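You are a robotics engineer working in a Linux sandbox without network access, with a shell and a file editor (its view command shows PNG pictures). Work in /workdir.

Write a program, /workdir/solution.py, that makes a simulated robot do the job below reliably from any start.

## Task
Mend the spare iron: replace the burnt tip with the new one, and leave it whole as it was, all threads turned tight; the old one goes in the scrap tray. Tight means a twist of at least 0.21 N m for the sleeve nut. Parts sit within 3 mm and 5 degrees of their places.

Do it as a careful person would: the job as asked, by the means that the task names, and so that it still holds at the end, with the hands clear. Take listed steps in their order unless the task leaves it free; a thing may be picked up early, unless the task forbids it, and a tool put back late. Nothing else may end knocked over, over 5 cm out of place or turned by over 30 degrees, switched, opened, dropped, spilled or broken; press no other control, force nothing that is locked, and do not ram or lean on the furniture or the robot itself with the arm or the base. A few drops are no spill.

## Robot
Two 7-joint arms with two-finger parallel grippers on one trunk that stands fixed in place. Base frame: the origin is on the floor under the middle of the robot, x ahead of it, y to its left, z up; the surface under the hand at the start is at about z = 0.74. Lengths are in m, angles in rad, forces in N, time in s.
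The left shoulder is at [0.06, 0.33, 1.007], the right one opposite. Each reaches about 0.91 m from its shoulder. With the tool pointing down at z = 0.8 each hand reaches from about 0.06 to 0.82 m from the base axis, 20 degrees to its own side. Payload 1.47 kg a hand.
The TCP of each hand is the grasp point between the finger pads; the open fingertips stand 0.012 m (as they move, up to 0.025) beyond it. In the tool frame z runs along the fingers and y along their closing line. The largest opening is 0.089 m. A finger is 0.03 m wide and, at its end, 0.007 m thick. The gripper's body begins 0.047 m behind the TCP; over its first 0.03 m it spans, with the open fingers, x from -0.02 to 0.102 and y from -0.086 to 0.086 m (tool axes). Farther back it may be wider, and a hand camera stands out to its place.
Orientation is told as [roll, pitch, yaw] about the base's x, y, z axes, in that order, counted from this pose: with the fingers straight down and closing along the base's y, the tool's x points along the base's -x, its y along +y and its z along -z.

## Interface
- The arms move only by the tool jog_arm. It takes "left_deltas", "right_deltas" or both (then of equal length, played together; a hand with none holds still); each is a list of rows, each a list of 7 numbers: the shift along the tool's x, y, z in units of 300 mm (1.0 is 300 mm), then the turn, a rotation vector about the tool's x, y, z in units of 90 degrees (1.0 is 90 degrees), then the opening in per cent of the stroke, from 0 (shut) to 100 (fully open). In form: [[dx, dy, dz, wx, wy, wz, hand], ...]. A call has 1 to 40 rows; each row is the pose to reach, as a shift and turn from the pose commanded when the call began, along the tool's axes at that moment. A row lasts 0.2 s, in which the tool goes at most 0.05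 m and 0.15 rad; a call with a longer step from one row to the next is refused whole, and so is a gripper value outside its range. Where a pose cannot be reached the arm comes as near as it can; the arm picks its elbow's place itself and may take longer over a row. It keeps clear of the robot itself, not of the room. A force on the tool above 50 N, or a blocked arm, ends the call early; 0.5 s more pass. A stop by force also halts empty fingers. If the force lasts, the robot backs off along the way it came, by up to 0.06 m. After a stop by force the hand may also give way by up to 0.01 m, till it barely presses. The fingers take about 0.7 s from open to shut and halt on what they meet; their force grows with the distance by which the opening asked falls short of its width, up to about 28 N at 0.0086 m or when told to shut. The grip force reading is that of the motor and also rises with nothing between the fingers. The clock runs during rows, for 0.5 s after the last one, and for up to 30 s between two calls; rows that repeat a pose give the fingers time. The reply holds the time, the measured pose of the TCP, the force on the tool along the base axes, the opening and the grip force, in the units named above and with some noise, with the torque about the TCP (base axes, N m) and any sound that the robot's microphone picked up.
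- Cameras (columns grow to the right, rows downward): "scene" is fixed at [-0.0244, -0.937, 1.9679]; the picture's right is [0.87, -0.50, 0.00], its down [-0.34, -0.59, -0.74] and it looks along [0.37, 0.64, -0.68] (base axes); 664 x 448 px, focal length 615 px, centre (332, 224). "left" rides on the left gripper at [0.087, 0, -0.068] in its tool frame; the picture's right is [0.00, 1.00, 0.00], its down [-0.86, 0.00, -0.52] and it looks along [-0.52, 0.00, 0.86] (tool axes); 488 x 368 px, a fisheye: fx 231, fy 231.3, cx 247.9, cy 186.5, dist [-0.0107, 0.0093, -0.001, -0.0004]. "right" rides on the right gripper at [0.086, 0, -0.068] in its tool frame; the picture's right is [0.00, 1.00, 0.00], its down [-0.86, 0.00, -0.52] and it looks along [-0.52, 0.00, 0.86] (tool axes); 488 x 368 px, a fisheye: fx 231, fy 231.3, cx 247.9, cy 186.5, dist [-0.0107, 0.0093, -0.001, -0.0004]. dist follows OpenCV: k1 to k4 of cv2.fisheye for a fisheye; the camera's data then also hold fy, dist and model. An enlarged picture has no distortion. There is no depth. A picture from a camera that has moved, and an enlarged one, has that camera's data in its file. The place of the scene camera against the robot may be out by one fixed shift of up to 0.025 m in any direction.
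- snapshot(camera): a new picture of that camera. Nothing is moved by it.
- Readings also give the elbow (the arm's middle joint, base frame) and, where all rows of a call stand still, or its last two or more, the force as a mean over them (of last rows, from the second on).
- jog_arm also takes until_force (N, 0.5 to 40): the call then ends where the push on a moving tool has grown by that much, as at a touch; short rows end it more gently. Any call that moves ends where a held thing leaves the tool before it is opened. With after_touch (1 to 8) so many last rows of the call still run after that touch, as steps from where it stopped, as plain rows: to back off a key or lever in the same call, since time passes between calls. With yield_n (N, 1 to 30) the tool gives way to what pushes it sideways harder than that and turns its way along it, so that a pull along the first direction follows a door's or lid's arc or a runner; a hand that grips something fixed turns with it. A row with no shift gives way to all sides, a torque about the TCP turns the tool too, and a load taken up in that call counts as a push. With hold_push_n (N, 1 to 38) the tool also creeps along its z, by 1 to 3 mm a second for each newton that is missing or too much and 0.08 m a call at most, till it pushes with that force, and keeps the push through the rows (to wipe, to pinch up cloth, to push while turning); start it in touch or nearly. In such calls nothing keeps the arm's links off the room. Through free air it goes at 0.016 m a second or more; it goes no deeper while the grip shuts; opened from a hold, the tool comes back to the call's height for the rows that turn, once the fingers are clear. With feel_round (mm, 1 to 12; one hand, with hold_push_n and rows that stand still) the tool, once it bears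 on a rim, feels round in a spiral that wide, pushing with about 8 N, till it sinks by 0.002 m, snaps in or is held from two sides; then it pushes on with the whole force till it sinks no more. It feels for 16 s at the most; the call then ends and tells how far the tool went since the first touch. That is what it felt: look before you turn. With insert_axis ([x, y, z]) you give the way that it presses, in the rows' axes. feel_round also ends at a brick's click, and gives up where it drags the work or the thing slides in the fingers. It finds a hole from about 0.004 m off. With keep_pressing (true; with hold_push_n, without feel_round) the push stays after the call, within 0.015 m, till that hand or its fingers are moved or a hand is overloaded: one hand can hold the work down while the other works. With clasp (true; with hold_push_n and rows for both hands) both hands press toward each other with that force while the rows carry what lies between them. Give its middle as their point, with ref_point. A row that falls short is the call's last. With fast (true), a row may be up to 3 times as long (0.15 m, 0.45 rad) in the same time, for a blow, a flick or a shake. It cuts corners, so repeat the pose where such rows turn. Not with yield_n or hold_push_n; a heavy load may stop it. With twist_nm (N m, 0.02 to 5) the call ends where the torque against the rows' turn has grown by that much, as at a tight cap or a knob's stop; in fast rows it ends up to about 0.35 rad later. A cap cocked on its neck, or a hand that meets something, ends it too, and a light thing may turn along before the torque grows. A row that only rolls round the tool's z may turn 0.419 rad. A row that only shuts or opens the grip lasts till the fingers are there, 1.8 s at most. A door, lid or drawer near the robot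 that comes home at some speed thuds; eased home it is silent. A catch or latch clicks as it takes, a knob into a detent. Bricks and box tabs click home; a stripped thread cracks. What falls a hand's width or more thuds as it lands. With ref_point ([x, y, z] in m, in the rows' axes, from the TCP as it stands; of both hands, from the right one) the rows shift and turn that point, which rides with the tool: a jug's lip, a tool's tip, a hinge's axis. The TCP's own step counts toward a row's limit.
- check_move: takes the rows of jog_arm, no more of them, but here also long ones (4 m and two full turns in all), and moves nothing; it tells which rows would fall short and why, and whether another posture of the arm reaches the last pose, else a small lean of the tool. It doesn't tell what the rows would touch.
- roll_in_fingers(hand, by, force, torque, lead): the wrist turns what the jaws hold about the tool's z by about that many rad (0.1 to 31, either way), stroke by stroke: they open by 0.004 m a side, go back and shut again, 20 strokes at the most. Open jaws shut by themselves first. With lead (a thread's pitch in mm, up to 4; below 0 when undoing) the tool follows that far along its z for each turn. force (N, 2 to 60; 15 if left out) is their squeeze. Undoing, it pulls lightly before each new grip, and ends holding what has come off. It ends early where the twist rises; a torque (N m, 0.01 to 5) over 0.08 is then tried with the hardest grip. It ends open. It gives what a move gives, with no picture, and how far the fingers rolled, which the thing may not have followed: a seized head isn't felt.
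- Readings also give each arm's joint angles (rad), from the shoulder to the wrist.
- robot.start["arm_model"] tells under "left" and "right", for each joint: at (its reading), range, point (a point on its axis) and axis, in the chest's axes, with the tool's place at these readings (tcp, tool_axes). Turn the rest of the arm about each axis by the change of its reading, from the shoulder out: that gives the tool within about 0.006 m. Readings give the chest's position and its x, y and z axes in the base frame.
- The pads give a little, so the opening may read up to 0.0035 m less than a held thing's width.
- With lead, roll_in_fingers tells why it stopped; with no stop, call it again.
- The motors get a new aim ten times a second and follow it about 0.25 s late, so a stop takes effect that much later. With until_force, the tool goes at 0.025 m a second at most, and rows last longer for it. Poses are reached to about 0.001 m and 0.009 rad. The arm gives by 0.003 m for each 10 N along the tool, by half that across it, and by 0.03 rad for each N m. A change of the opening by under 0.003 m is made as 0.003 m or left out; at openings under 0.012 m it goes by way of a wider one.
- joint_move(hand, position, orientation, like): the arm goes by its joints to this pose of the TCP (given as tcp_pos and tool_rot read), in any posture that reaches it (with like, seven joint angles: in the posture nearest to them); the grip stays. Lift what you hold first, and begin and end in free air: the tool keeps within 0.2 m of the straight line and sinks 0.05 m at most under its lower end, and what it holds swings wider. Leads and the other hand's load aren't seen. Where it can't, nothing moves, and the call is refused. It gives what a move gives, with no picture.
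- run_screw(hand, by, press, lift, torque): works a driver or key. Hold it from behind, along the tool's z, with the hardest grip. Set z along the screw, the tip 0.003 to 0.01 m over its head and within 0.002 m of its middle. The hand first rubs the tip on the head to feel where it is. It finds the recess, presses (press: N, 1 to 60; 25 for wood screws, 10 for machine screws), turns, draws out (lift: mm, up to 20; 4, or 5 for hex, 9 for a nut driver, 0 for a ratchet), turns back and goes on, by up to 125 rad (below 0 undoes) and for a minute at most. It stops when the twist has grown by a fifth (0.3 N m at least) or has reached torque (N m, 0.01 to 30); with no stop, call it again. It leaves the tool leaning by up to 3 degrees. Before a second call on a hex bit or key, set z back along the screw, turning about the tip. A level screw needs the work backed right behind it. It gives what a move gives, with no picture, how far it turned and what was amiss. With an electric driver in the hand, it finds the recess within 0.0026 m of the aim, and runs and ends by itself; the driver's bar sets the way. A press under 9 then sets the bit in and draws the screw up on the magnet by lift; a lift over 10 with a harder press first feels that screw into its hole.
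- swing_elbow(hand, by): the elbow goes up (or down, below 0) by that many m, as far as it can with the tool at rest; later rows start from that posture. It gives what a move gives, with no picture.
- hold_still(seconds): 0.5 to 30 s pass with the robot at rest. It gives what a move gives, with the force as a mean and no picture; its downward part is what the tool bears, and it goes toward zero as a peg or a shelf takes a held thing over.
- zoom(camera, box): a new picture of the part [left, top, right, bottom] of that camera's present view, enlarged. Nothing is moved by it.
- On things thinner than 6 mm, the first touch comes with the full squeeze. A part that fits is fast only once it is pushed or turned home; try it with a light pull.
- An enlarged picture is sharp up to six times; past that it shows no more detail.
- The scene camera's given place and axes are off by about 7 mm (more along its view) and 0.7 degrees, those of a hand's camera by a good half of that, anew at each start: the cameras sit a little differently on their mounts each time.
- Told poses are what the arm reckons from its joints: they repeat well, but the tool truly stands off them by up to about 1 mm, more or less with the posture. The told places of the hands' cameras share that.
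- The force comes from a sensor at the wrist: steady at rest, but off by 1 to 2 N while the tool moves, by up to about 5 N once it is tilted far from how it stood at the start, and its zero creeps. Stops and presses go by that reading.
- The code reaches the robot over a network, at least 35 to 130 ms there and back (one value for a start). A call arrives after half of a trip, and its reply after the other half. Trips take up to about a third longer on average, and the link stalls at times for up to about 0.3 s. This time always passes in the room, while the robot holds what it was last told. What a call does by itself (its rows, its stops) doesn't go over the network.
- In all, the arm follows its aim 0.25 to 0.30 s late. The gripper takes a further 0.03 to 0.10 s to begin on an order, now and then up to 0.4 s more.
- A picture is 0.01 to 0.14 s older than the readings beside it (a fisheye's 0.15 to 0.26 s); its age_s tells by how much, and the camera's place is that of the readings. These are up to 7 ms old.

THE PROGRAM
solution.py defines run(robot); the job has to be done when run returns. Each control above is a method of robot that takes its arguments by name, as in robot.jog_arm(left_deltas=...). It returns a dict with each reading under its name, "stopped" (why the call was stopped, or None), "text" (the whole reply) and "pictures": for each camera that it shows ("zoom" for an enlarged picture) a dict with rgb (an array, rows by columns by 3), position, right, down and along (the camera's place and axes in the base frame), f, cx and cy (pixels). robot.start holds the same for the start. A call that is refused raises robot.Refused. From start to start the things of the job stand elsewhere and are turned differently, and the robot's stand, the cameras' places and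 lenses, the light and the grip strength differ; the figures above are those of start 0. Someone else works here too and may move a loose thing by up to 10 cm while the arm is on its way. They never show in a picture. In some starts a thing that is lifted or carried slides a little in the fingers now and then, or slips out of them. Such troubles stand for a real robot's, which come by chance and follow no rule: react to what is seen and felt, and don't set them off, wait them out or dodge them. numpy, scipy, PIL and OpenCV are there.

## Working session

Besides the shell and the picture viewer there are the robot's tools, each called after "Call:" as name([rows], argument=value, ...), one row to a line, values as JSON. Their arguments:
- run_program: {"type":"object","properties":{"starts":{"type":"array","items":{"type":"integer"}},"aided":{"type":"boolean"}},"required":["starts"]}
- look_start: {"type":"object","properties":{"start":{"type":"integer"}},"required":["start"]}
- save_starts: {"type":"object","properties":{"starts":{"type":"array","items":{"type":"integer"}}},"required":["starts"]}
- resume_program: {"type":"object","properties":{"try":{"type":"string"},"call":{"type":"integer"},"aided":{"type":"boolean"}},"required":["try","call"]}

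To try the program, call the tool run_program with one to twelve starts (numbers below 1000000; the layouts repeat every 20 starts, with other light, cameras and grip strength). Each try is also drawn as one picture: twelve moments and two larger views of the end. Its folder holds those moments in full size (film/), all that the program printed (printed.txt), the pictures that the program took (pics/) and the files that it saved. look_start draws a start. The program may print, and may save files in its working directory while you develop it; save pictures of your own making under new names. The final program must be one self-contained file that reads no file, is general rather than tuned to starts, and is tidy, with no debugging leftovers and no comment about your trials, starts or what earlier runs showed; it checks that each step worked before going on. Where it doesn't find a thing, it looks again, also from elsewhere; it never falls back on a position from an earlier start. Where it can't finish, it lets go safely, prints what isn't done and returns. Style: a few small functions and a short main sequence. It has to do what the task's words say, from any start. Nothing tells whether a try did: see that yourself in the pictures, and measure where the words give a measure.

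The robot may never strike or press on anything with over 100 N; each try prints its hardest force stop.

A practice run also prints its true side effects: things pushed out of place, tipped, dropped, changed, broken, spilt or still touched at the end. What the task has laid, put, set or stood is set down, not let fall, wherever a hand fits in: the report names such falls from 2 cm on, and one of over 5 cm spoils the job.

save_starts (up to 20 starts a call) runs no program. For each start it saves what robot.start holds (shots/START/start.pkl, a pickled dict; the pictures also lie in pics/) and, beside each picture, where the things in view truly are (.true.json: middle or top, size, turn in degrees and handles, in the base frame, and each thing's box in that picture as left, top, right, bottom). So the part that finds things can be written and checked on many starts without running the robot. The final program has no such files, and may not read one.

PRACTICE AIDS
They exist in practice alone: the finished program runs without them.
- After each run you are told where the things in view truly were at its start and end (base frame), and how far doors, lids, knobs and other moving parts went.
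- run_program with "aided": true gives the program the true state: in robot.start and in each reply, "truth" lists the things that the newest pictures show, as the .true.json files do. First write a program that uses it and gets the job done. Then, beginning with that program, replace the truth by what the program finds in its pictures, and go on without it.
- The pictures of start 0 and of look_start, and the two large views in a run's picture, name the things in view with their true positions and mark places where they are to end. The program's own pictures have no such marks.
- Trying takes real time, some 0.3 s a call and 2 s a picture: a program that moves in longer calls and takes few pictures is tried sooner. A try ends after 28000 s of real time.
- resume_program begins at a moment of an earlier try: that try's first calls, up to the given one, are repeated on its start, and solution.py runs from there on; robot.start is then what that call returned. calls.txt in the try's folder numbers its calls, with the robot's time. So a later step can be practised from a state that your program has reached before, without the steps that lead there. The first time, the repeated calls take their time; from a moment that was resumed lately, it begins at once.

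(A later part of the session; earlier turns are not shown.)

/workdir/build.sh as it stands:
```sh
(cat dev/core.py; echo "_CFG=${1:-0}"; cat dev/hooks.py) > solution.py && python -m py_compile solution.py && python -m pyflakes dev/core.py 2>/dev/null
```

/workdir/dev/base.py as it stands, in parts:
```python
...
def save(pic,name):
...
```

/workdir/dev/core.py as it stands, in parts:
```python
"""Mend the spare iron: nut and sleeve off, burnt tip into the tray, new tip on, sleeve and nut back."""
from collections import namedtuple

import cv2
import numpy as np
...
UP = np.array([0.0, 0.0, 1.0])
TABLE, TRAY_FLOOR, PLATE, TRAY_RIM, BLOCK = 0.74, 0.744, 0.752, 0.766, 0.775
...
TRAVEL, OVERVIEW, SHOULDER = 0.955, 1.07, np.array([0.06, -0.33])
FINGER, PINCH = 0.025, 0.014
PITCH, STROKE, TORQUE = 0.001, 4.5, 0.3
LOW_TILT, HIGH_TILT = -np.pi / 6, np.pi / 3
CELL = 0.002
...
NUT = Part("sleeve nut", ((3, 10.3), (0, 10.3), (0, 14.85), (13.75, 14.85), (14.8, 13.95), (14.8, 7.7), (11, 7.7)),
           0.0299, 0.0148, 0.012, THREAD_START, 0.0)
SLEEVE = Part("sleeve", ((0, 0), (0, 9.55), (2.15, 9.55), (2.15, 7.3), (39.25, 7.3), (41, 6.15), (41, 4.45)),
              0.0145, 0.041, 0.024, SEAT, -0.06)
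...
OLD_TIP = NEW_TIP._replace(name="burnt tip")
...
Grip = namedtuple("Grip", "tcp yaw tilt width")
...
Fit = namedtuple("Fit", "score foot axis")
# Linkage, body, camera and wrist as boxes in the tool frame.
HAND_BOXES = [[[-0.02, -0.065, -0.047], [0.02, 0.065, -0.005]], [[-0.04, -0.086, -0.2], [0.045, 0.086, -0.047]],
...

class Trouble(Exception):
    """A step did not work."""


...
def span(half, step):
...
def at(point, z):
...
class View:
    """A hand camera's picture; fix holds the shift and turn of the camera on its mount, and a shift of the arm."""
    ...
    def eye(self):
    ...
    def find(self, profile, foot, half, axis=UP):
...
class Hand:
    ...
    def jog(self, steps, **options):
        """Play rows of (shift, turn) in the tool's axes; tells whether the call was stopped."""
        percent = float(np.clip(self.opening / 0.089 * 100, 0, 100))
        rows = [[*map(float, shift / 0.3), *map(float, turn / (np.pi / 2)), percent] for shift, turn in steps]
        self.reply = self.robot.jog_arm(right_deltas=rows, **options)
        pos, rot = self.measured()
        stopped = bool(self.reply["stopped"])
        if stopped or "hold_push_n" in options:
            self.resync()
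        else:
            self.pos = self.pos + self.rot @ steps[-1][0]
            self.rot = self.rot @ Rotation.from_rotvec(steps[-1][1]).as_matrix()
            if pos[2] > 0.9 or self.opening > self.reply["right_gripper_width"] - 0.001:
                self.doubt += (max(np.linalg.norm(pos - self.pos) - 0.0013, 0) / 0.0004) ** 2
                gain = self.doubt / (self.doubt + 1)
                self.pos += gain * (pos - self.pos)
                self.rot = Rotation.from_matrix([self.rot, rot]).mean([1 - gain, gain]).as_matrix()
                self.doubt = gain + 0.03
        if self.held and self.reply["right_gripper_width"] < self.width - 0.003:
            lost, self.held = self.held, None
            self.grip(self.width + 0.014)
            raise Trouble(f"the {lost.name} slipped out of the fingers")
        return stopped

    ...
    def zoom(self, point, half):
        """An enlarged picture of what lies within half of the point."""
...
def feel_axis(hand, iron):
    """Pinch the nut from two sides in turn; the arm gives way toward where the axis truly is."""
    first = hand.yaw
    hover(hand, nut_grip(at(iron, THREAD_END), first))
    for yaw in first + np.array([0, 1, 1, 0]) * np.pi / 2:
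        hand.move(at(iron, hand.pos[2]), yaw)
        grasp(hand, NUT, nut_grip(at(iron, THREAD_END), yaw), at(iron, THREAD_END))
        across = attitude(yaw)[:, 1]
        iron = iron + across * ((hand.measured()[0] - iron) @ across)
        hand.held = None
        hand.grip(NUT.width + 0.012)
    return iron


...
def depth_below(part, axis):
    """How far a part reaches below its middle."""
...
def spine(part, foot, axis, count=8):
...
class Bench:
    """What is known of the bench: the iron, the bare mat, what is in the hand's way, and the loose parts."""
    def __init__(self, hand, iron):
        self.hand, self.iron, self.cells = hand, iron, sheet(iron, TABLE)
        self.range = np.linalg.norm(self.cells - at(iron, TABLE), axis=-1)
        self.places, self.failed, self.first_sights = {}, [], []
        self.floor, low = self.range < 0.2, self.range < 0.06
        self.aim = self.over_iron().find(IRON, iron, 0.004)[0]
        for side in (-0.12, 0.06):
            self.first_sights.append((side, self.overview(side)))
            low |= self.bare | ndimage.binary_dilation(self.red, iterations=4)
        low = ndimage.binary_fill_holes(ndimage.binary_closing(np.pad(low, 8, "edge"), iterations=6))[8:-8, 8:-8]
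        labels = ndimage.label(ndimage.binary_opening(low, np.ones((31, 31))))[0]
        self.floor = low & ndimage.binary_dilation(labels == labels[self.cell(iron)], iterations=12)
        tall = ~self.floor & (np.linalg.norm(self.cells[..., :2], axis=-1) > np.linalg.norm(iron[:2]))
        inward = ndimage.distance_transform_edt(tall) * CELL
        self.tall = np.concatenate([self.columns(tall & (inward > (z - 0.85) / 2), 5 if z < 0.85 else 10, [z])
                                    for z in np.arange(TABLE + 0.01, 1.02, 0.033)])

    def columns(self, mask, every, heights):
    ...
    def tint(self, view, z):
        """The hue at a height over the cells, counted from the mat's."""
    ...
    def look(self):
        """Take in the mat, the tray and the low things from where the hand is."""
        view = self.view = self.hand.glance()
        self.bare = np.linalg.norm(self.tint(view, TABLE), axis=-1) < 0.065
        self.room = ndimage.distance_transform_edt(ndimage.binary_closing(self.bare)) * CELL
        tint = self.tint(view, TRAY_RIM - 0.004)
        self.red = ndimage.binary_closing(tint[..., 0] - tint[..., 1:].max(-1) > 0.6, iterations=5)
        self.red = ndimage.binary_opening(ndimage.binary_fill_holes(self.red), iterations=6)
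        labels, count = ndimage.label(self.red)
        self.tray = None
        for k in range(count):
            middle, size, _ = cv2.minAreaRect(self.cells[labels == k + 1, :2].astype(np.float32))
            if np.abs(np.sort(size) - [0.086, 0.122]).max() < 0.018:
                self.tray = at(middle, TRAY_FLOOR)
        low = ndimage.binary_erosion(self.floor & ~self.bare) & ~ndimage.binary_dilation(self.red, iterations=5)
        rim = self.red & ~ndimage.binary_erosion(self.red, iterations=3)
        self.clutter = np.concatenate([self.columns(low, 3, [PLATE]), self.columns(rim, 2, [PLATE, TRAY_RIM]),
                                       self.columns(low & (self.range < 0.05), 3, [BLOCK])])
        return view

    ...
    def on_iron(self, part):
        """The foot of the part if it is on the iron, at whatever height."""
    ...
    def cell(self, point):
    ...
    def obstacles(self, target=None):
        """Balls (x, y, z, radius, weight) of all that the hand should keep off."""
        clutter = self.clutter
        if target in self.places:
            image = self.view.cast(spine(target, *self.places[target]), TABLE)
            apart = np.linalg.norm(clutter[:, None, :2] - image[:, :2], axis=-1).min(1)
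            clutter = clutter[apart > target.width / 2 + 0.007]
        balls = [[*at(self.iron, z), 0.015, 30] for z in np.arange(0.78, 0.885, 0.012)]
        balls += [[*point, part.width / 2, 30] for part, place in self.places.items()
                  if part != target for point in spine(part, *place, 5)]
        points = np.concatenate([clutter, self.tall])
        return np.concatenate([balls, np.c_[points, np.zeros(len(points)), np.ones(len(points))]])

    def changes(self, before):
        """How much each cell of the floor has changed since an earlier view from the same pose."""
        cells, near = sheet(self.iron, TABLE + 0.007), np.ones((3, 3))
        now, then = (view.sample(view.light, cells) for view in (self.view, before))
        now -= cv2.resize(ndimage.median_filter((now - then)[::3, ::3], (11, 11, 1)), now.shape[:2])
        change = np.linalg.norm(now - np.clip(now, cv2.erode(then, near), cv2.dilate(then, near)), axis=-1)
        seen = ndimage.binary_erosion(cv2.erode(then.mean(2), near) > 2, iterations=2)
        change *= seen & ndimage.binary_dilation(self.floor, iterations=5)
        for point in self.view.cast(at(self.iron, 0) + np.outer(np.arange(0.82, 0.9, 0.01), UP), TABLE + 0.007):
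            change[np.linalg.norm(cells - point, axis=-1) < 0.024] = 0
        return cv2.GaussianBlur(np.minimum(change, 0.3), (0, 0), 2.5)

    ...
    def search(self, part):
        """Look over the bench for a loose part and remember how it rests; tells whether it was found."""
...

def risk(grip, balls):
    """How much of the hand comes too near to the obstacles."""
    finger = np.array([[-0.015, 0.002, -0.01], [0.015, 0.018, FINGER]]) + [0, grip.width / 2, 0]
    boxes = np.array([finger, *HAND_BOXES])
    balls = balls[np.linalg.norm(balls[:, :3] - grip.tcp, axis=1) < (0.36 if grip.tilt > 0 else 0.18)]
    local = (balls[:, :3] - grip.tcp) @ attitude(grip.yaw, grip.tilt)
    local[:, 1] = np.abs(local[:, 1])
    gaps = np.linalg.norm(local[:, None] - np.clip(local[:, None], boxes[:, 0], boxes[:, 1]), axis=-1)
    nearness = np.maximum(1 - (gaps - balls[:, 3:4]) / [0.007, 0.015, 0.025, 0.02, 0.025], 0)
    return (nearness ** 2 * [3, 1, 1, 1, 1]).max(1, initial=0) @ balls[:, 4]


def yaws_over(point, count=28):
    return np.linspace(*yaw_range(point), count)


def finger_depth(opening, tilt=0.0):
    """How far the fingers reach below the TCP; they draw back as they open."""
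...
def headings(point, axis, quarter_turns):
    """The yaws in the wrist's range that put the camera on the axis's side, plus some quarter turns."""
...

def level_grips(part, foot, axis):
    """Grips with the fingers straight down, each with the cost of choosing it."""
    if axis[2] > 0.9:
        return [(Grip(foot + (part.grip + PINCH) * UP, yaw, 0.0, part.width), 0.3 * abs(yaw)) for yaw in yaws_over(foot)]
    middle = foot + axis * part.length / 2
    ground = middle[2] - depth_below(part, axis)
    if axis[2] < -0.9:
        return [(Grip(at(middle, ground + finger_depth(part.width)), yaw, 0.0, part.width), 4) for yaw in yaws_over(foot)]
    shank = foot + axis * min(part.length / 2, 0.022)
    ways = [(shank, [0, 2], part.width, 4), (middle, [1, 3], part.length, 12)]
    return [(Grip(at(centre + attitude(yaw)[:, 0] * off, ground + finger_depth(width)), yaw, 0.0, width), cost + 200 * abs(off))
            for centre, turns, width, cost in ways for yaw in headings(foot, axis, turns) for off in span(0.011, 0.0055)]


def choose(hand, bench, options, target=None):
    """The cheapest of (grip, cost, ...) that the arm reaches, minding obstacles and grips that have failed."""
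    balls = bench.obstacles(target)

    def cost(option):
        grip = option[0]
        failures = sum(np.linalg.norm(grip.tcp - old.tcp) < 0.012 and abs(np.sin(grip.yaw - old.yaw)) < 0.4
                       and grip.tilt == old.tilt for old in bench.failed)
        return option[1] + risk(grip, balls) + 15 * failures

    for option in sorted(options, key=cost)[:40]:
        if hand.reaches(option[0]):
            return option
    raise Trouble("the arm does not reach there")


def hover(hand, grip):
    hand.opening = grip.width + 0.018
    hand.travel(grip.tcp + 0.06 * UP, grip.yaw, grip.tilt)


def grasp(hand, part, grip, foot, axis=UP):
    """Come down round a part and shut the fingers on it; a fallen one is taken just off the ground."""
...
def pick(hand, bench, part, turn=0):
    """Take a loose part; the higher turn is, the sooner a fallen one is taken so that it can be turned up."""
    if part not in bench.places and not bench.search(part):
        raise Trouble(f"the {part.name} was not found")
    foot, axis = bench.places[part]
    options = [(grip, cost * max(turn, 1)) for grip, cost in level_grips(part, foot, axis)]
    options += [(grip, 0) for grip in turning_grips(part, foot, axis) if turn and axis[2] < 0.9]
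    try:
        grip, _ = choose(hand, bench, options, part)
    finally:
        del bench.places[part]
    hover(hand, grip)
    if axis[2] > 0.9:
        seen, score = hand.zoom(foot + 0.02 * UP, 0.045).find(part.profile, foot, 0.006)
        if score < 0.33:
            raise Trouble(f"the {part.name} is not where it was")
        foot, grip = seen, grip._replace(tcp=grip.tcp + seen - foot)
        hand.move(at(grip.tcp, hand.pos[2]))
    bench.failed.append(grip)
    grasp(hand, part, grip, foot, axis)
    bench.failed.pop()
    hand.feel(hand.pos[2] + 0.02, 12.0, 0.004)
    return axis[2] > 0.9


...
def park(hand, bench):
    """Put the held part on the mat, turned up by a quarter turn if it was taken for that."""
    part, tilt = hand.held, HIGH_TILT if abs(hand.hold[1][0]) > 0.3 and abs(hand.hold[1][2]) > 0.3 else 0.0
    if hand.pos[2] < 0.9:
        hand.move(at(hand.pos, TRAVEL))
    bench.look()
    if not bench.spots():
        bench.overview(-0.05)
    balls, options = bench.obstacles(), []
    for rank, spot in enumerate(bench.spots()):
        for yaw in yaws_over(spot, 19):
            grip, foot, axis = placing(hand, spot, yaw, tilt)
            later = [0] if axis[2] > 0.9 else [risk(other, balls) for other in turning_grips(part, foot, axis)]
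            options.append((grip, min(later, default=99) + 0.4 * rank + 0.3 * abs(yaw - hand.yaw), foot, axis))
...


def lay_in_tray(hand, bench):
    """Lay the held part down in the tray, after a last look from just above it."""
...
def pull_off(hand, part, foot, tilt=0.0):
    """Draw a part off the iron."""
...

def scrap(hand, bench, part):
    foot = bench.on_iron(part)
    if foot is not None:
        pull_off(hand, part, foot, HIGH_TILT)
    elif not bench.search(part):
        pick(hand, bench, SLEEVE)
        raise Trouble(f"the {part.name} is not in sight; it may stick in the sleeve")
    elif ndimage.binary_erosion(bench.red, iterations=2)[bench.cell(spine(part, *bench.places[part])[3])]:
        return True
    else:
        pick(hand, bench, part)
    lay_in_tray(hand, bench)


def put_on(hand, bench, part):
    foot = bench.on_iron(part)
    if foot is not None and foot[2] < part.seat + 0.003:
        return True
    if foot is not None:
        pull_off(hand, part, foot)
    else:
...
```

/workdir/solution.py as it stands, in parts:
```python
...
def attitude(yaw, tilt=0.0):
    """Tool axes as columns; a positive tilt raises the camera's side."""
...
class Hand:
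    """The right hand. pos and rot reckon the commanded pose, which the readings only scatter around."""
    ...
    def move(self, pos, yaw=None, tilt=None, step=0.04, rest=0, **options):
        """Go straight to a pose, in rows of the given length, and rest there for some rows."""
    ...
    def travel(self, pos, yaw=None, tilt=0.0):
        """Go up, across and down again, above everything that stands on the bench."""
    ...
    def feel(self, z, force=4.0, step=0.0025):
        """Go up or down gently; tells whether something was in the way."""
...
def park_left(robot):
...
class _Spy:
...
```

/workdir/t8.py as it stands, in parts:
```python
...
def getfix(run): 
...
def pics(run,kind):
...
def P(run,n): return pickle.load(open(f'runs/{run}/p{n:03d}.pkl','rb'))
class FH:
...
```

View /workdir/v.png

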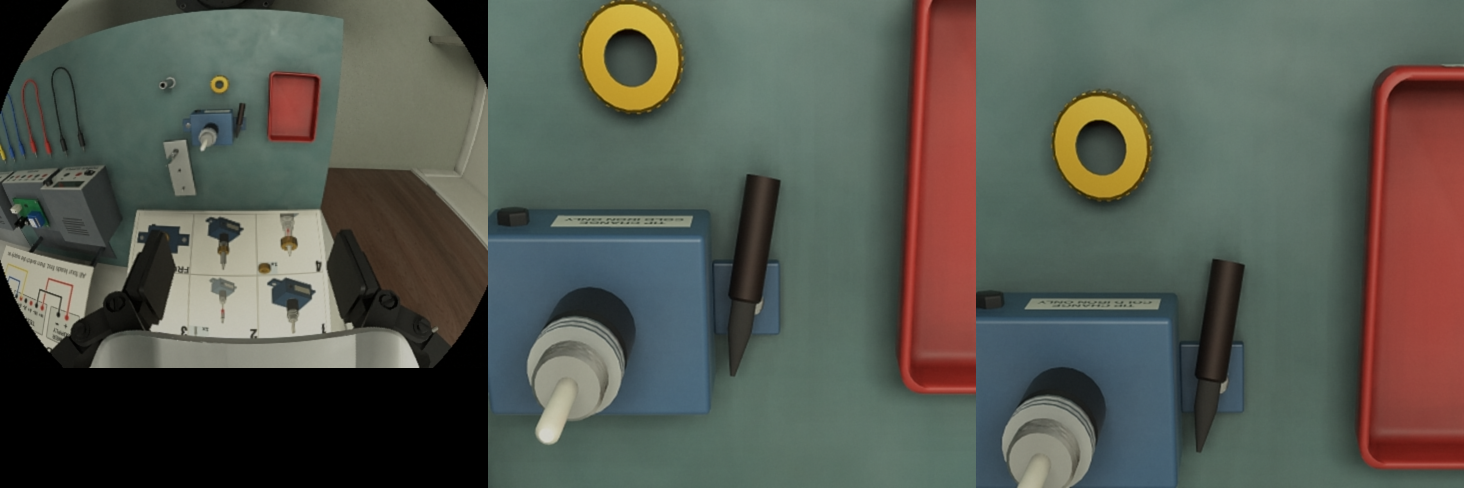

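```bash
cd /workdir; cat > t16.py <<'E'
from t8 import *
run='020_start0'; iron,fix=getfix(run); fix=np.r_[fix,np.zeros(9-len(fix))]
v=View(P(run,165),fix)
def back(u,w,z):
    p=v.picture; d=np.array([(u-p['cx'])/p['f'],(w-p['cy'])/p['f'],1])@v.axes
    return (v.eye+d*(z-v.eye[2])/d[2]-at(iron,0)).round(4)
print(iron,v.eye)
for n,(u,w,z) in dict(c1=(710-488,237,.775),c2=(710-488,413,.775),base=(708-488,210,.74),lug1=(780-488,263,.745),lug2=(780-488,335,.745),rod=(547-488,433,.87),rod2=(547-488,433,.865),rod3=(547-488,433,.86)).items(): print(n,back(u,w,z))
E
python t16.py; grep -A4 '>> pick burnt' runs/020_start0/log.txt | grep -c choose; grep 'until_force.: 4.0.* stopped' runs/020_start0/log.txt | tail -9 | cut -c1-140; grep '<< choose' runs/020_start0/log.txt | tail -9
```

```text
[0.5054 0.0405 0.83  ] [0.39345356 0.09810038 1.14191366]
c1 [-0.0264  0.036   0.775 ]
c2 [0.0284 0.0341 0.775 ]
base [-0.0267  0.0336  0.74  ]
lug1 [-0.0112  0.0567  0.745 ]
lug2 [0.0125 0.0565 0.745 ]
rod [-0.003   0.0011  0.87  ]
rod2 [-1.00e-03  1.00e-04  8.65e-01]
rod3 [ 0.001  -0.0009  0.86  ]
9
 #173 jog_ t249 n11 g90 {'until_force': 4.0} p 0.5008 0.0968 0.7823 r 0.001 -0.002 -1.763 F -0.1 -0.1 0.8 T 0.02 w 0.0795 0.0 q7 -0.89 | sto
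 #190 jog_ t278 n11 g90 {'until_force': 4.0} p 0.5001 0.0968 0.7824 r -0.002 0.0 -1.764 F -0.3 -0.2 -0.2 T -0.01 w 0.0795 0.2 q7 -0.867 | st
 #204 jog_ t302 n11 g90 {'until_force': 4.0} p 0.5005 0.0972 0.7823 r 0.002 0.0 -1.735 F 0.0 0.0 0.1 T -0.01 w 0.0795 0.0 q7 -0.881 | stoppe
 #218 jog_ t326 n11 g90 {'until_force': 4.0} p 0.5001 0.0966 0.7822 r -0.001 -0.001 -1.733 F 0.1 -0.1 0.5 T 0.0 w 0.0795 0.0 q7 -0.862 | sto
 #236 jog_ t355 n11 g90 {'until_force': 4.0} p 0.5003 0.0969 0.7824 r 0.002 0.0 -1.737 F -0.7 -0.3 0.5 T -0.03 w 0.0795 0.1 q7 -0.843 | stop
 #250 jog_ t378 n11 g90 {'until_force': 4.0} p 0.5004 0.0973 0.7822 r 0.0 0.0 -1.733 F -0.3 -0.4 0.4 T 0.01 w 0.0795 0.0 q7 -0.82 | stopped 
 #267 jog_ t407 n11 g90 {'until_force': 4.0} p 0.5005 0.0965 0.7823 r 0.0 -0.004 -1.761 F 0.2 -0.1 0.3 T 0.0 w 0.0795 0.0 q7 -0.768 | stoppe
 #284 jog_ t436 n11 g90 {'until_force': 4.0} p 0.5005 0.0977 0.7823 r 0.002 -0.004 -1.735 F 0.1 -0.4 0.8 T 0.0 w 0.0795 0.0 q7 -0.771 | stop
 #298 jog_ t460 n11 g90 {'until_force': 4.0} p 0.5005 0.0975 0.7823 r -0.002 -0.002 -1.731 F -0.2 0.0 0.0 T -0.01 w 0.0795 0.0 q7 -0.752 | s
<< choose (([0.5005, 0.0967, 0.7599],-1.764,0,0.062),14.2) 
<< choose (([0.5005, 0.0967, 0.7599],-1.764,0,0.062),14.2) 
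<< choose (([0.5001, 0.0972, 0.7599],-1.734,0,0.062),14.2) 
<< choose (([0.5005, 0.0972, 0.7599],-1.734,0,0.062),14.2) 
<< choose (([0.5005, 0.0968, 0.7599],-1.734,0,0.062),14.2) 
<< choose (([0.5005, 0.0972, 0.7599],-1.734,0,0.062),14.2) 
<< choose (([0.5005, 0.0967, 0.7599],-1.764,0,0.062),14.2) 
<< choose (([0.5001, 0.0972, 0.7599],-1.734,0,0.062),14.2) 
<< choose (([0.5005, 0.0972, 0.7599],-1.734,0,0.062),14.2) 
```

```bash
cd /workdir; ls runs/020_start0/film; python - <<'E'
from PIL import Image
im=Image.open('start0/pics/000_scene.png'); print(im.size)
im.crop((250,0,520,260)).resize((1080,1040),Image.LANCZOS).save('v.png')
E
```

```text
00_0s.png
01_22s.png
02_44s.png
03_68s.png
04_91s.png
05_116s.png
06_156s.png
07_195s.png
08_245s.png
09_306s.png
10_381s.png
11_467s.png
(664, 448)
```

View /workdir/runs/020_start0/film.png

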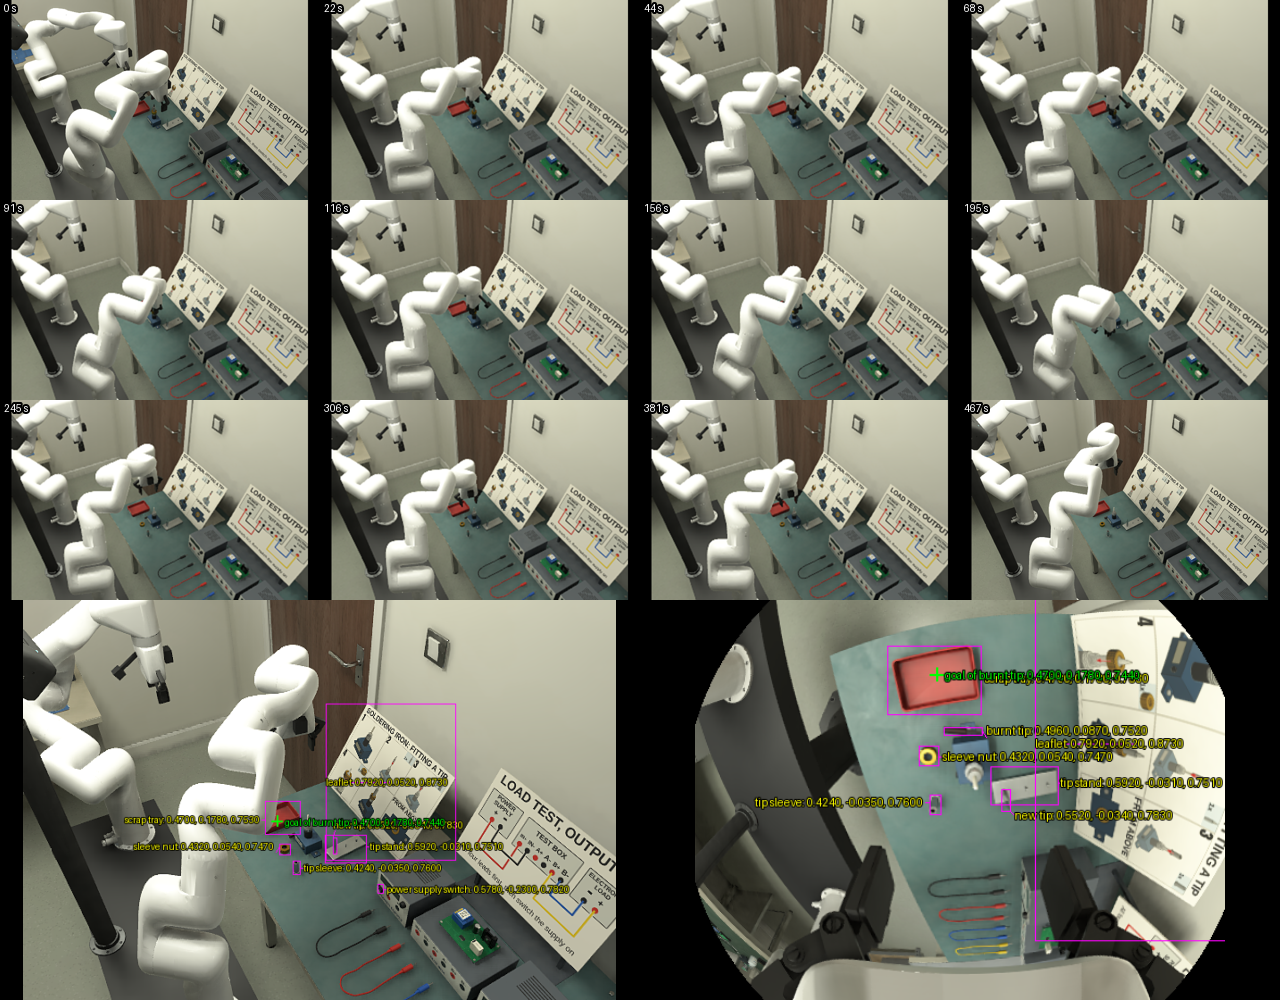

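```bash
cd /workdir; cat > dev/exp3.py <<'E'

def run(robot):
    robot=_Spy(robot); hand=Hand(robot); park_left(robot)
    iron=np.array([0.505,0.04,0.83]); hand.opening=0.03
    for yaw in np.arange(0,-np.pi-0.01,-np.pi/8):
        out=[]
        for r in (0.03,0.04,0.048,0.056,0.064,0.072,0.085,0.1,0.115):
            p=iron-[r,0,0]
            hand.travel(at(p,0.93),yaw) if hand.pos[2]>0.95 else (hand.move(at(hand.pos,0.93)), hand.move(at(p,0.93),yaw,rest=1))
            s=hand.feel(0.77 if r>0.05 else 0.805,3.0,0.005)
            out.append(f"{int(round((0.892-hand.pos[2])*1000))}{'' if s else '+'}")
        loc=(np.array([1,0,0])@attitude(yaw)).round(2)
        print(loc[:2],' '.join(out))
E
sh build.sh 0; cat dev/exp3.py >> solution.py
```

```text
(no output)
```

Call:
run_program(starts=[0], aided=true)

```text
start 0: the program ran to its end; ended at 689 s after 244 calls; force stops 0; side effects: none; picture: runs/021_start0/film.png
truly, at the start (base frame, m): new tip middle [0.552, -0.034, 0.783], turned -87.0 degrees; tip sleeve middle [0.505, 0.04, 0.851], turned -90.0 degrees; sleeve nut middle [0.505, 0.04, 0.829], turned -90.0 degrees; burnt tip middle [0.505, 0.04, 0.861], turned -90.0 degrees; scrap tray top [0.47, 0.178, 0.744], turned -90.0 degrees; scrap tray middle [0.47, 0.178, 0.753], turned -90.0 degrees; power supply switch middle [0.578, -0.23, 0.782], turned to -12.0 degrees (shut -12.0, open 12.0); black plug middle [0.518, -0.259, 0.746], turned -90.0 degrees; tip stand middle [0.592, -0.031, 0.751], turned 3.0 degrees; black test lead middle [0.416, -0.29, 0.743]; power supply middle [0.65, -0.278, 0.792], turned -90.0 degrees; black plug middle [0.524, -0.321, 0.746], turned -90.0 degrees; red plug middle [0.525, -0.382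, 0.746], turned -90.0 degrees; red test lead middle [0.417, -0.412, 0.743]; leaflet middle [0.792, 0.052, 0.873], turned -89.0 degrees
truly, at the end (base frame, m): new tip middle [0.552, -0.034, 0.783], turned -87.0 degrees; tip sleeve middle [0.505, 0.04, 0.851], turned -90.0 degrees; sleeve nut middle [0.505, 0.04, 0.829], turned -90.0 degrees; burnt tip middle [0.505, 0.04, 0.861], turned -90.0 degrees; scrap tray top [0.47, 0.178, 0.744], turned -90.0 degrees; scrap tray middle [0.47, 0.178, 0.753], turned -90.0 degrees; tip stand middle [0.592, -0.031, 0.751], turned 3.0 degrees; black plug middle [0.518, -0.259, 0.746], turned -90.0 degrees; power supply switch middle [0.578, -0.23, 0.782], turned to -12.0 degrees (shut -12.0, open 12.0); black test lead middle [0.416, -0.29, 0.743]; black plug middle [0.524, -0.321, 0.746], turned -90.0 degrees; leaflet middle [0.792, 0.052, 0.873], turned -89.0 degrees; power supply middle [0.65, -0.278, 0.792], turned -90.0 degrees; red plug middle [0.525, -0.382, 0.746], turned -90.0 degrees
truly, parts that move: power supply switch turns from -12 (shut) to 12 (open) degrees: -12 at the start, -12 to -12 on the way, -12 at the end
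[-1.  0.] 87+ 82 82 81 122+ 122+ 122+ 122+ 122+
[-0.92  0.38] 32 82 82 103 122+ 122+ 122+ 122+ 122+
[-0.71  0.71] -3 87+ 87+ 122+ 122+ 122+ 122+ 122+ 122+
[-0.38  0.92] -3 39 55 78 113 122+ 122+ 122+ 122+
[-0.  1.] -14 26 33 37 41 65 122+ 122+ 122+
[0.38 0.92] -3 39 50 72 108 122+ 122+ 122+ 122+
[0.71 0.71] -4 32 68 102 122+ 122+ 122+ 122+ 122+
[0.92 0.38] 32 87+ 87+ 122+ 122+ 122+ 122+ 122+ 122+
[1. 0.] 52 87+ 87+ 102 98 93 72 72 108
```

```bash
cd /workdir; cat > ed.py <<'E'
s=open('dev/core.py').read()
def rep(a,b,n=1):
    global s
    assert s.count(a)==n,(a,s.count(a))
    s=s.replace(a,b)
def block(start,end,new):
    global s
    i=s.index(start); j=s.index(end,i)
    s=s[:i]+new+s[j:]
def save(): open('dev/core.py','w').write(s)
E
python - <<'E'
exec(open('ed.py').read())
block("# Linkage, body, camera","\n\nclass Trouble","")
rep("FINGER, PINCH = 0.025, 0.014","FINGER, PINCH, CLEARANCE = 0.025, 0.014, 0.012")
rep("LOW_TILT, HIGH_TILT = -np.pi / 6, np.pi / 3","LOW_TILT, HIGH_TILT = -np.pi / 6, np.pi / 3")
rep("self.grip(self.width + 0.014)","self.grip(self.width + CLEARANCE)",2)
rep("grip.width + 0.018","grip.width + CLEARANCE",2)
rep("hand.grip(NUT.width + 0.012)","hand.grip(NUT.width + CLEARANCE)")
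block("        low = ndimage.binary_erosion(self.floor & ~self.bare)","        return view","""        block = np.linalg.norm(self.tint(view, BLOCK), axis=-1) > 0.15
        block = ndimage.binary_opening((block | (self.range < 0.02)) & (self.range < 0.046), np.ones((15, 15)))
        low = ndimage.binary_erosion(self.floor & ~self.bare) & ~ndimage.binary_dilation(self.red, iterations=5)
        rim = self.red & ~ndimage.binary_erosion(self.red, iterations=2)
        self.clutter = self.columns(low, 3, [TABLE + 0.006])
        self.walls = np.concatenate([self.columns(rim, 1, [TRAY_RIM]), self.columns(block, 2, [BLOCK])])
""")
block("        balls = [[*at(self.iron, z), 0.015, 30]","    def changes","""        points = [(clutter, 0.0, 0.3), (self.walls, 0.0, 1.0), (self.tall, 0.014, 0.3)]
        points += [(at(self.iron, 0) + np.outer(np.arange(*heights, 0.008), UP), radius, 20.0)
                   for heights, radius in (((0.78, 0.84), 0.015), ((0.84, 0.893), 0.006))]
        points += [(spine(part, *place, 5), part.width / 2, 20.0) for part, place in self.places.items() if part != target]
        return np.concatenate([np.c_[some, np.tile(rest, (len(some), 1))] for some, *rest in points])

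""")
block("def risk(grip, balls):","def yaws_over",'''def risk(grip, balls):
    """How much of the hand comes too near to the obstacles; it is made of boxes, mirrored in the tool's y."""
    shut, wide = grip.width / 2 + 0.002, (grip.width + CLEARANCE) / 2
    boxes = np.array([[[-0.015, shut, 0.0], [0.015, wide + 0.007, FINGER]],
                      [[-0.015, shut, -0.026], [0.015, wide + 0.018, 0.012]],
                      [[-0.02, 0, -0.13], [0.02, 0.066 + 0.45 * wide, -0.026]],
                      [[-0.038, 0, -0.2], [0.038, 0.05, -0.06]],
                      [[-0.062, 0, -0.2], [0.118, 0.022, -0.068]],
                      [[-0.12, 0, -0.3], [0.045, 0.07, -0.2]]])
    balls = balls[np.linalg.norm(balls[:, :3] - grip.tcp, axis=1) < (0.36 if grip.tilt > 0 else 0.18)]
    local = (balls[:, :3] - grip.tcp) @ attitude(grip.yaw, grip.tilt)
    local[:, 1] = np.abs(local[:, 1])
    gaps = np.linalg.norm(local[:, None] - np.clip(local[:, None], boxes[:, 0], boxes[:, 1]), axis=-1).min(1)
    return 3 * np.clip(1 - (gaps - balls[:, 3]) / 0.006, 0, 2) ** 2 @ balls[:, 4]


''')
block("def level_grips(part, foot, axis):","def choose(",'''def plain_grips(part, foot, axis):
    """Grips that take a part as it rests, each with the cost of choosing it."""
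    middle = foot + axis * part.length / 2
    ground, shank = middle[2] - depth_below(part, axis), min(part.length / 2, 0.022)
    if axis[2] > 0.9:
        return [(Grip(foot + (part.grip + PINCH) * UP + attitude(yaw)[:, 0] * off, yaw, 0.0, part.width),
                 0.3 * abs(yaw) + 600 * abs(off)) for yaw in yaws_over(foot) for off in span(0.007, 0.007)]
    ways = [(middle, yaws_over(foot), part.width, 0.007, 4)] if axis[2] < -0.9 else [
        (foot + axis * shank, headings(foot, axis, [0, 2]), part.width, shank, 4),
        (middle, headings(foot, axis, [1, 3]), part.length, 0.01, 12)]
    options = []
    for (centre, yaws, width, play, cost), tilt in product(ways, (0.0, LOW_TILT, -LOW_TILT)):
        for yaw, off in product(yaws, span(max(play - 0.01 * bool(tilt), 0), 0.005)):
            pinch = attitude(yaw, tilt) @ [-0.011 * np.sign(tilt), 0, 0.021] + attitude(yaw)[:, 0] * off
            grip = Grip(at(centre - pinch, ground + finger_depth(width, tilt)), yaw, tilt, width)
            options.append((grip, cost + 200 * abs(off) + 8 * bool(tilt)))
    return options


''')
rep("from collections import namedtuple\n","from collections import namedtuple\nfrom itertools import product\n")
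rep("level_grips(part, foot, axis)]","plain_grips(part, foot, axis)]")
block("    if axis[2] > 0.9:\n        seen, score = hand.zoom(foot + 0.02","    bench.failed.append(grip)\n    grasp(",'''    seen, score = hand.zoom(foot + axis * min(part.length / 2, 0.025), 0.045).find(part.profile, foot, 0.006, axis)
    if score < (0.33 if axis[2] > 0.9 else 0.15):
        raise Trouble(f"the {part.name} is not where it was")
    foot, grip = seen, grip._replace(tcp=grip.tcp + seen - foot)
    hand.move(at(grip.tcp, hand.pos[2]))
''')
rep('''    """Put the held part on the mat, turned up by a quarter turn if it was taken for that."""
    part, tilt = hand.held, HIGH_TILT if abs(hand.hold[1][0]) > 0.3 and abs(hand.hold[1][2]) > 0.3 else 0.0
''','''    """Put the held part on the mat, standing or lying flat, and as nearly upright as the grip allows."""
    part, tilts = hand.held, (0.0, LOW_TILT, -LOW_TILT, HIGH_TILT)
    rises = np.array([(attitude(0, tilt) @ hand.hold[1])[2] for tilt in tilts])
    tilt = tilts[np.argmax(np.round(rises) - 3 * np.round(np.abs(np.sin(2 * np.arcsin(0.999 * rises)))))]
''')
block("def scrap(hand, bench, part):","def put_on(",'''def scrap(hand, bench, part):
    foot = bench.on_iron(part)
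    if foot is not None:
        pull_off(hand, part, foot, HIGH_TILT)
    elif not bench.search(part):
        pick(hand, bench, SLEEVE)
        raise Trouble(f"the {part.name} is not in sight; it may stick in the sleeve")
    elif bench.scrapped and ndimage.binary_erosion(bench.red, iterations=2)[bench.cell(spine(part, *bench.places[part])[3])]:
        return True
    else:
        bench.scrapped = len(bench.failed) > 2
        pick(hand, bench, part)
    if hand.width > 2 * part.width:
        return park(hand, bench)
    bench.scrapped = False
    lay_in_tray(hand, bench)
    bench.scrapped = True


''')
rep("self.places, self.failed, self.first_sights = {}, [], []","self.places, self.failed, self.first_sights, self.scrapped = {}, [], [], False")
save()
E
cat > t17.py <<'E'
from t8 import *
def bench_of(run,last):
    n=pics(run,'snap'); h=FH(run,[]); h.fix=np.r_[h.fix,np.zeros(9-len(h.fix))]
    h.seq=[n[2],n[3],last]; z=pics(run,'zoom'); h.zoom=lambda *a:View(P(run,[k for k in z if k<n[2]][-1]),h.fix)
    b=Bench(h,h.iron); b.look(); return h,b
if __name__=='__main__':
  for run,last,pl in (('020_start0',163,([0.4679, 0.0919, 0.7454],[0.9814, -0.192, 0.0])),('019_start0',162,([0.4699, 0.1289, 0.7454],[0.9994, -0.0332, 0.0]))):
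    h,b=bench_of(run,last); b.places[OLD_TIP]=tuple(map(np.array,pl)); balls=b.obstacles(OLD_TIP); t=time.time()
    o=sorted([(c+risk(g,balls),c,g) for g,c in plain_grips(OLD_TIP,*b.places[OLD_TIP])],key=lambda x:x[0]); print(len(o),len(balls),time.time()-t)
    for r,c,g in o[:6]: print(round(r,1),round(c,1),g.tcp.round(4),round(g.yaw,2),round(g.tilt,2),g.width)
    im=np.zeros((700,700,3),np.uint8)
    for x,y,z,r,w in balls:
        if z<0.78: cv2.circle(im,(int(350+(y-b.iron[1])*2000),int(350+(x-b.iron[0])*2000)),2,(255,255,255) if z<0.747 else (0,0,255) if z<0.77 else (255,100,0),-1)
    cv2.imwrite('v.png',im)
E
python t17.py
```

```text
52 9756 0.10979342460632324
51.7 14.0 [0.4787 0.0898 0.7691] -0.19 -0.52 0.0107
51.7 14.0 [0.4787 0.0898 0.7691] -3.33 0.52 0.0107
64.7 20.0 [0.4985 0.0869 0.7648] -1.76 -0.52 0.062
69.8 13.0 [0.4836 0.0888 0.7691] -0.19 -0.52 0.0107
69.8 13.0 [0.4836 0.0888 0.7691] -3.33 0.52 0.0107
97.2 12.0 [0.4885 0.0879 0.7691] -0.19 -0.52 0.0107
52 9723 0.08381223678588867
90.3 12.0 [0.5009 0.1279 0.76  ] -1.6 0.0 0.062
92.4 13.0 [0.501  0.1329 0.76  ] -1.6 0.0 0.062
92.4 13.0 [0.5007 0.1229 0.76  ] -1.6 0.0 0.062
97.4 8.0 [0.4719 0.1288 0.765 ] -3.17 0.0 0.0107
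97.4 8.0 [0.4719 0.1288 0.765 ] -0.03 0.0 0.0107
99.4 14.0 [0.5012 0.1379 0.76  ] -1.6 0.0 0.062
```

View /workdir/v.png

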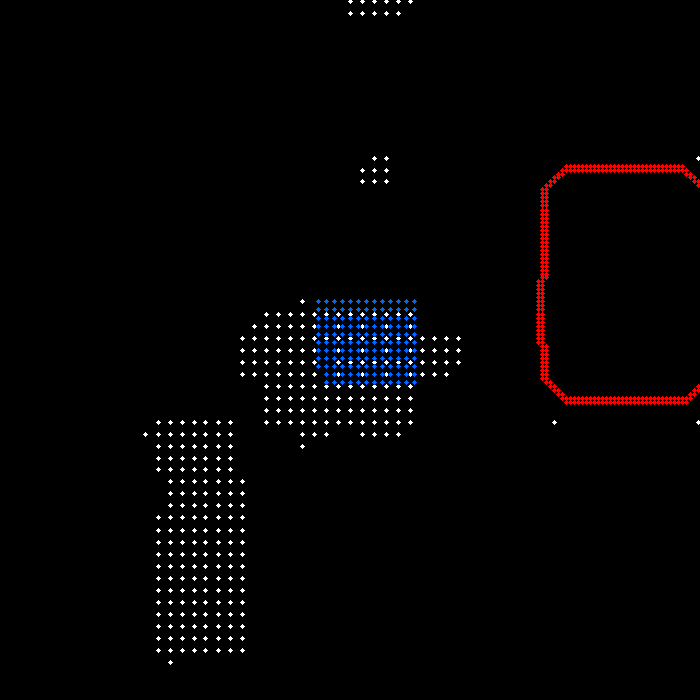

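```bash
cd /workdir; python - <<'E'
exec(open('ed.py').read())
rep("""        block = np.linalg.norm(self.tint(view, BLOCK), axis=-1) > 0.15
        block = ndimage.binary_opening((block | (self.range < 0.02)) & (self.range < 0.046), np.ones((15, 15)))
""","""        block = (np.linalg.norm(self.tint(view, BLOCK), axis=-1) > 0.065) | (self.range < 0.025)
        block = ndimage.binary_opening(ndimage.binary_closing(block, iterations=3) & (self.range < 0.046), np.ones((15, 15)))
""")
save()
E
sed -i 's/for r,c,g in o\[:6\]: print(round(r,1),round(c,1),/for r,c,g in o[:12]: print(round(r,1),round(c,1),[round(risk(g,balls[m])) for m in (balls[:,2]<0.747,(balls[:,4]==1)\&(balls[:,2]<0.77),(balls[:,4]==1)\&(balls[:,2]>0.77),balls[:,3]==0.014,balls[:,4]==20)],/' t17.py; python t17.py
```

```text
52 9917 0.08502054214477539
80.5 20.0 [5, 40, 16, 0, 0] [0.4985 0.0869 0.7648] -1.76 -0.52 0.062
84.1 14.0 [1, 0, 69, 0, 0] [0.4787 0.0898 0.7691] -0.19 -0.52 0.0107
84.1 14.0 [1, 0, 69, 0, 0] [0.4787 0.0898 0.7691] -3.33 0.52 0.0107
108.0 13.0 [2, 0, 93, 0, 0] [0.4836 0.0888 0.7691] -0.19 -0.52 0.0107
108.0 13.0 [2, 0, 93, 0, 0] [0.4836 0.0888 0.7691] -3.33 0.52 0.0107
140.6 12.0 [3, 0, 118, 0, 8] [0.4885 0.0879 0.7691] -0.19 -0.52 0.0107
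140.6 12.0 [3, 0, 118, 0, 8] [0.4885 0.0879 0.7691] -3.33 0.52 0.0107
282.5 13.0 [4, 0, 143, 0, 123] [0.4934 0.0869 0.7691] -0.19 -0.52 0.0107
282.5 13.0 [4, 0, 143, 0, 123] [0.4934 0.0869 0.7691] -3.33 0.52 0.0107
745.8 14.0 [4, 0, 167, 0, 561] [0.4983 0.0859 0.7691] -0.19 -0.52 0.0107
745.8 14.0 [4, 0, 167, 0, 561] [0.4983 0.0859 0.7691] -3.33 0.52 0.0107
1007.9 20.0 [5, 0, 16, 145, 823] [0.4985 0.0869 0.7648] -4.91 0.52 0.062
52 9881 0.14867353439331055
90.3 12.0 [1, 78, 0, 0, 0] [0.5009 0.1279 0.76  ] -1.6 0.0 0.062
92.4 13.0 [1, 78, 0, 0, 0] [0.501  0.1329 0.76  ] -1.6 0.0 0.062
92.4 13.0 [0, 78, 0, 0, 2] [0.5007 0.1229 0.76  ] -1.6 0.0 0.062
97.4 8.0 [0, 89, 0, 0, 0] [0.4719 0.1288 0.765 ] -3.17 0.0 0.0107
97.4 8.0 [0, 89, 0, 0, 0] [0.4719 0.1288 0.765 ] -0.03 0.0 0.0107
99.4 14.0 [1, 80, 0, 4, 0] [0.5012 0.1379 0.76  ] -1.6 0.0 0.062
110.2 7.0 [0, 87, 0, 0, 16] [0.4769 0.1287 0.765 ] -0.03 0.0 0.0107
110.2 7.0 [0, 87, 0, 0, 16] [0.4769 0.1287 0.765 ] -3.17 0.0 0.0107
112.5 13.0 [0, 100, 0, 0, 0] [0.4859 0.1284 0.7691] -0.03 -0.52 0.0107
112.5 13.0 [0, 100, 0, 0, 0] [0.4859 0.1284 0.7691] -3.17 0.52 0.0107
113.7 14.0 [0, 100, 0, 0, 0] [0.4809 0.1285 0.7691] -3.17 0.52 0.0107
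113.7 14.0 [0, 100, 0, 0, 0] [0.4809 0.1285 0.7691] -0.03 -0.52 0.0107
```

```bash
cd /workdir; python - <<'E'
exec(open('ed.py').read())
rep("""                      [[-0.062, 0, -0.2], [0.118, 0.022, -0.068]],
""","""                      [[-0.062, 0, -0.2], [0.0, 0.022, -0.08]],
                      [[0.0, 0, -0.2], [0.118, 0.022, -0.068]],
""")
block("    local[:, 1] = np.abs(local[:, 1])","def yaws_over",'''    beyond = np.maximum(boxes[:, 0] - local[:, None], local[:, None] - boxes[:, 1]).max(-1).min(1)
    costs = np.clip(1 - (beyond - balls[:, 3]) / 0.004, 0, 4) ** 2 * balls[:, 4]
    return costs.max(initial=0) + 0.01 * costs.sum()


''')
rep("""    local = (balls[:, :3] - grip.tcp) @ attitude(grip.yaw, grip.tilt)
""","""    local = (balls[:, :3] - grip.tcp) @ attitude(grip.yaw, grip.tilt)
    local[:, 1] = np.abs(local[:, 1])
""")
block("    boxes = np.array([[[-0.015, shut","    balls = balls[np","""    boxes = np.array([[[-0.015, shut, 0.0], [0.015, wide + 0.007, FINGER + 0.01]],
                      [[-0.015, shut, -0.04], [0.015, wide + 0.018, 0.012]],
                      [[-0.02, -1, -0.13], [0.02, 0.066 + 0.45 * wide, -0.026]],
                      [[-0.038, -1, -0.2], [0.038, 0.05, -0.06]],
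                      [[-0.062, -1, -0.2], [0.0, 0.022, -0.08]],
                      [[0.0, -1, -0.2], [0.118, 0.022, -0.068]],
                      [[-0.12, -1, -0.3], [0.045, 0.07, -0.2]]])
""")
rep("[(clutter, 0.0, 0.3), (self.walls, 0.0, 1.0), (self.tall, 0.014, 0.3)]","[(clutter, 0.001, 3), (self.walls, 0, 10), (self.tall, 0.016, 2)]")
rep("radius, 20.0)","radius, 30)")
rep("part.width / 2, 20.0)","part.width / 2 + 0.002, 20)")
rep("min(part.length / 2, 0.022)\n","min(part.length / 2, 0.02)\n")
rep("part.width, shank, 4)","part.width, shank + 0.007, 4)")
rep("play - 0.01 * bool(tilt)","play - 0.013 * bool(tilt)")
rep("span(max(play - 0.013 * bool(tilt), 0), 0.005)","span(max(play - 0.013 * bool(tilt), 0), 0.0035)")
save()
E
sed -i 's/(balls\[:,4\]==1)/(balls[:,4]==10)/g; s/balls\[:,3\]==0.014,balls\[:,4\]==20/balls[:,4]==2,balls[:,4]>=20/; s/o\[:12\]/o[:7]/' t17.py; python t17.py
```

```text
88 9917 0.23180079460144043
20.2 9.6 [0, 0, 0, 0, 11] [0.46   0.0934 0.765 ] -0.19 0.0 0.0107
20.2 9.6 [0, 0, 0, 0, 11] [0.46   0.0934 0.765 ] -3.33 0.0 0.0107
57.1 20.0 [18, 9, 35, 0, 0] [0.4985 0.0869 0.7648] -1.76 -0.52 0.062
75.2 8.9 [0, 0, 3, 0, 66] [0.4635 0.0928 0.765 ] -0.19 0.0 0.0107
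75.2 8.9 [0, 0, 3, 0, 66] [0.4635 0.0928 0.765 ] -3.33 0.0 0.0107
78.0 14.8 [10, 0, 63, 0, 0] [0.4728 0.0909 0.7691] -0.19 -0.52 0.0107
78.0 14.8 [10, 0, 63, 0, 0] [0.4728 0.0909 0.7691] -3.33 0.52 0.0107
88 9881 0.3341104984283447
25.3 4.7 [0, 19, 0, 0, 16] [0.4864 0.1284 0.765 ] -3.17 0.0 0.0107
25.3 4.7 [0, 19, 0, 0, 16] [0.4864 0.1284 0.765 ] -0.03 0.0 0.0107
26.4 5.4 [0, 20, 0, 0, 16] [0.4829 0.1285 0.765 ] -3.17 0.0 0.0107
26.4 5.4 [0, 20, 0, 0, 16] [0.4829 0.1285 0.765 ] -0.03 0.0 0.0107
29.8 4.0 [0, 25, 0, 0, 16] [0.4899 0.1282 0.765 ] -3.17 0.0 0.0107
29.8 4.0 [0, 25, 0, 0, 16] [0.4899 0.1282 0.765 ] -0.03 0.0 0.0107
33.2 13.4 [0, 20, 0, 0, 1] [0.5006 0.1209 0.76  ] -1.6 0.0 0.062
```

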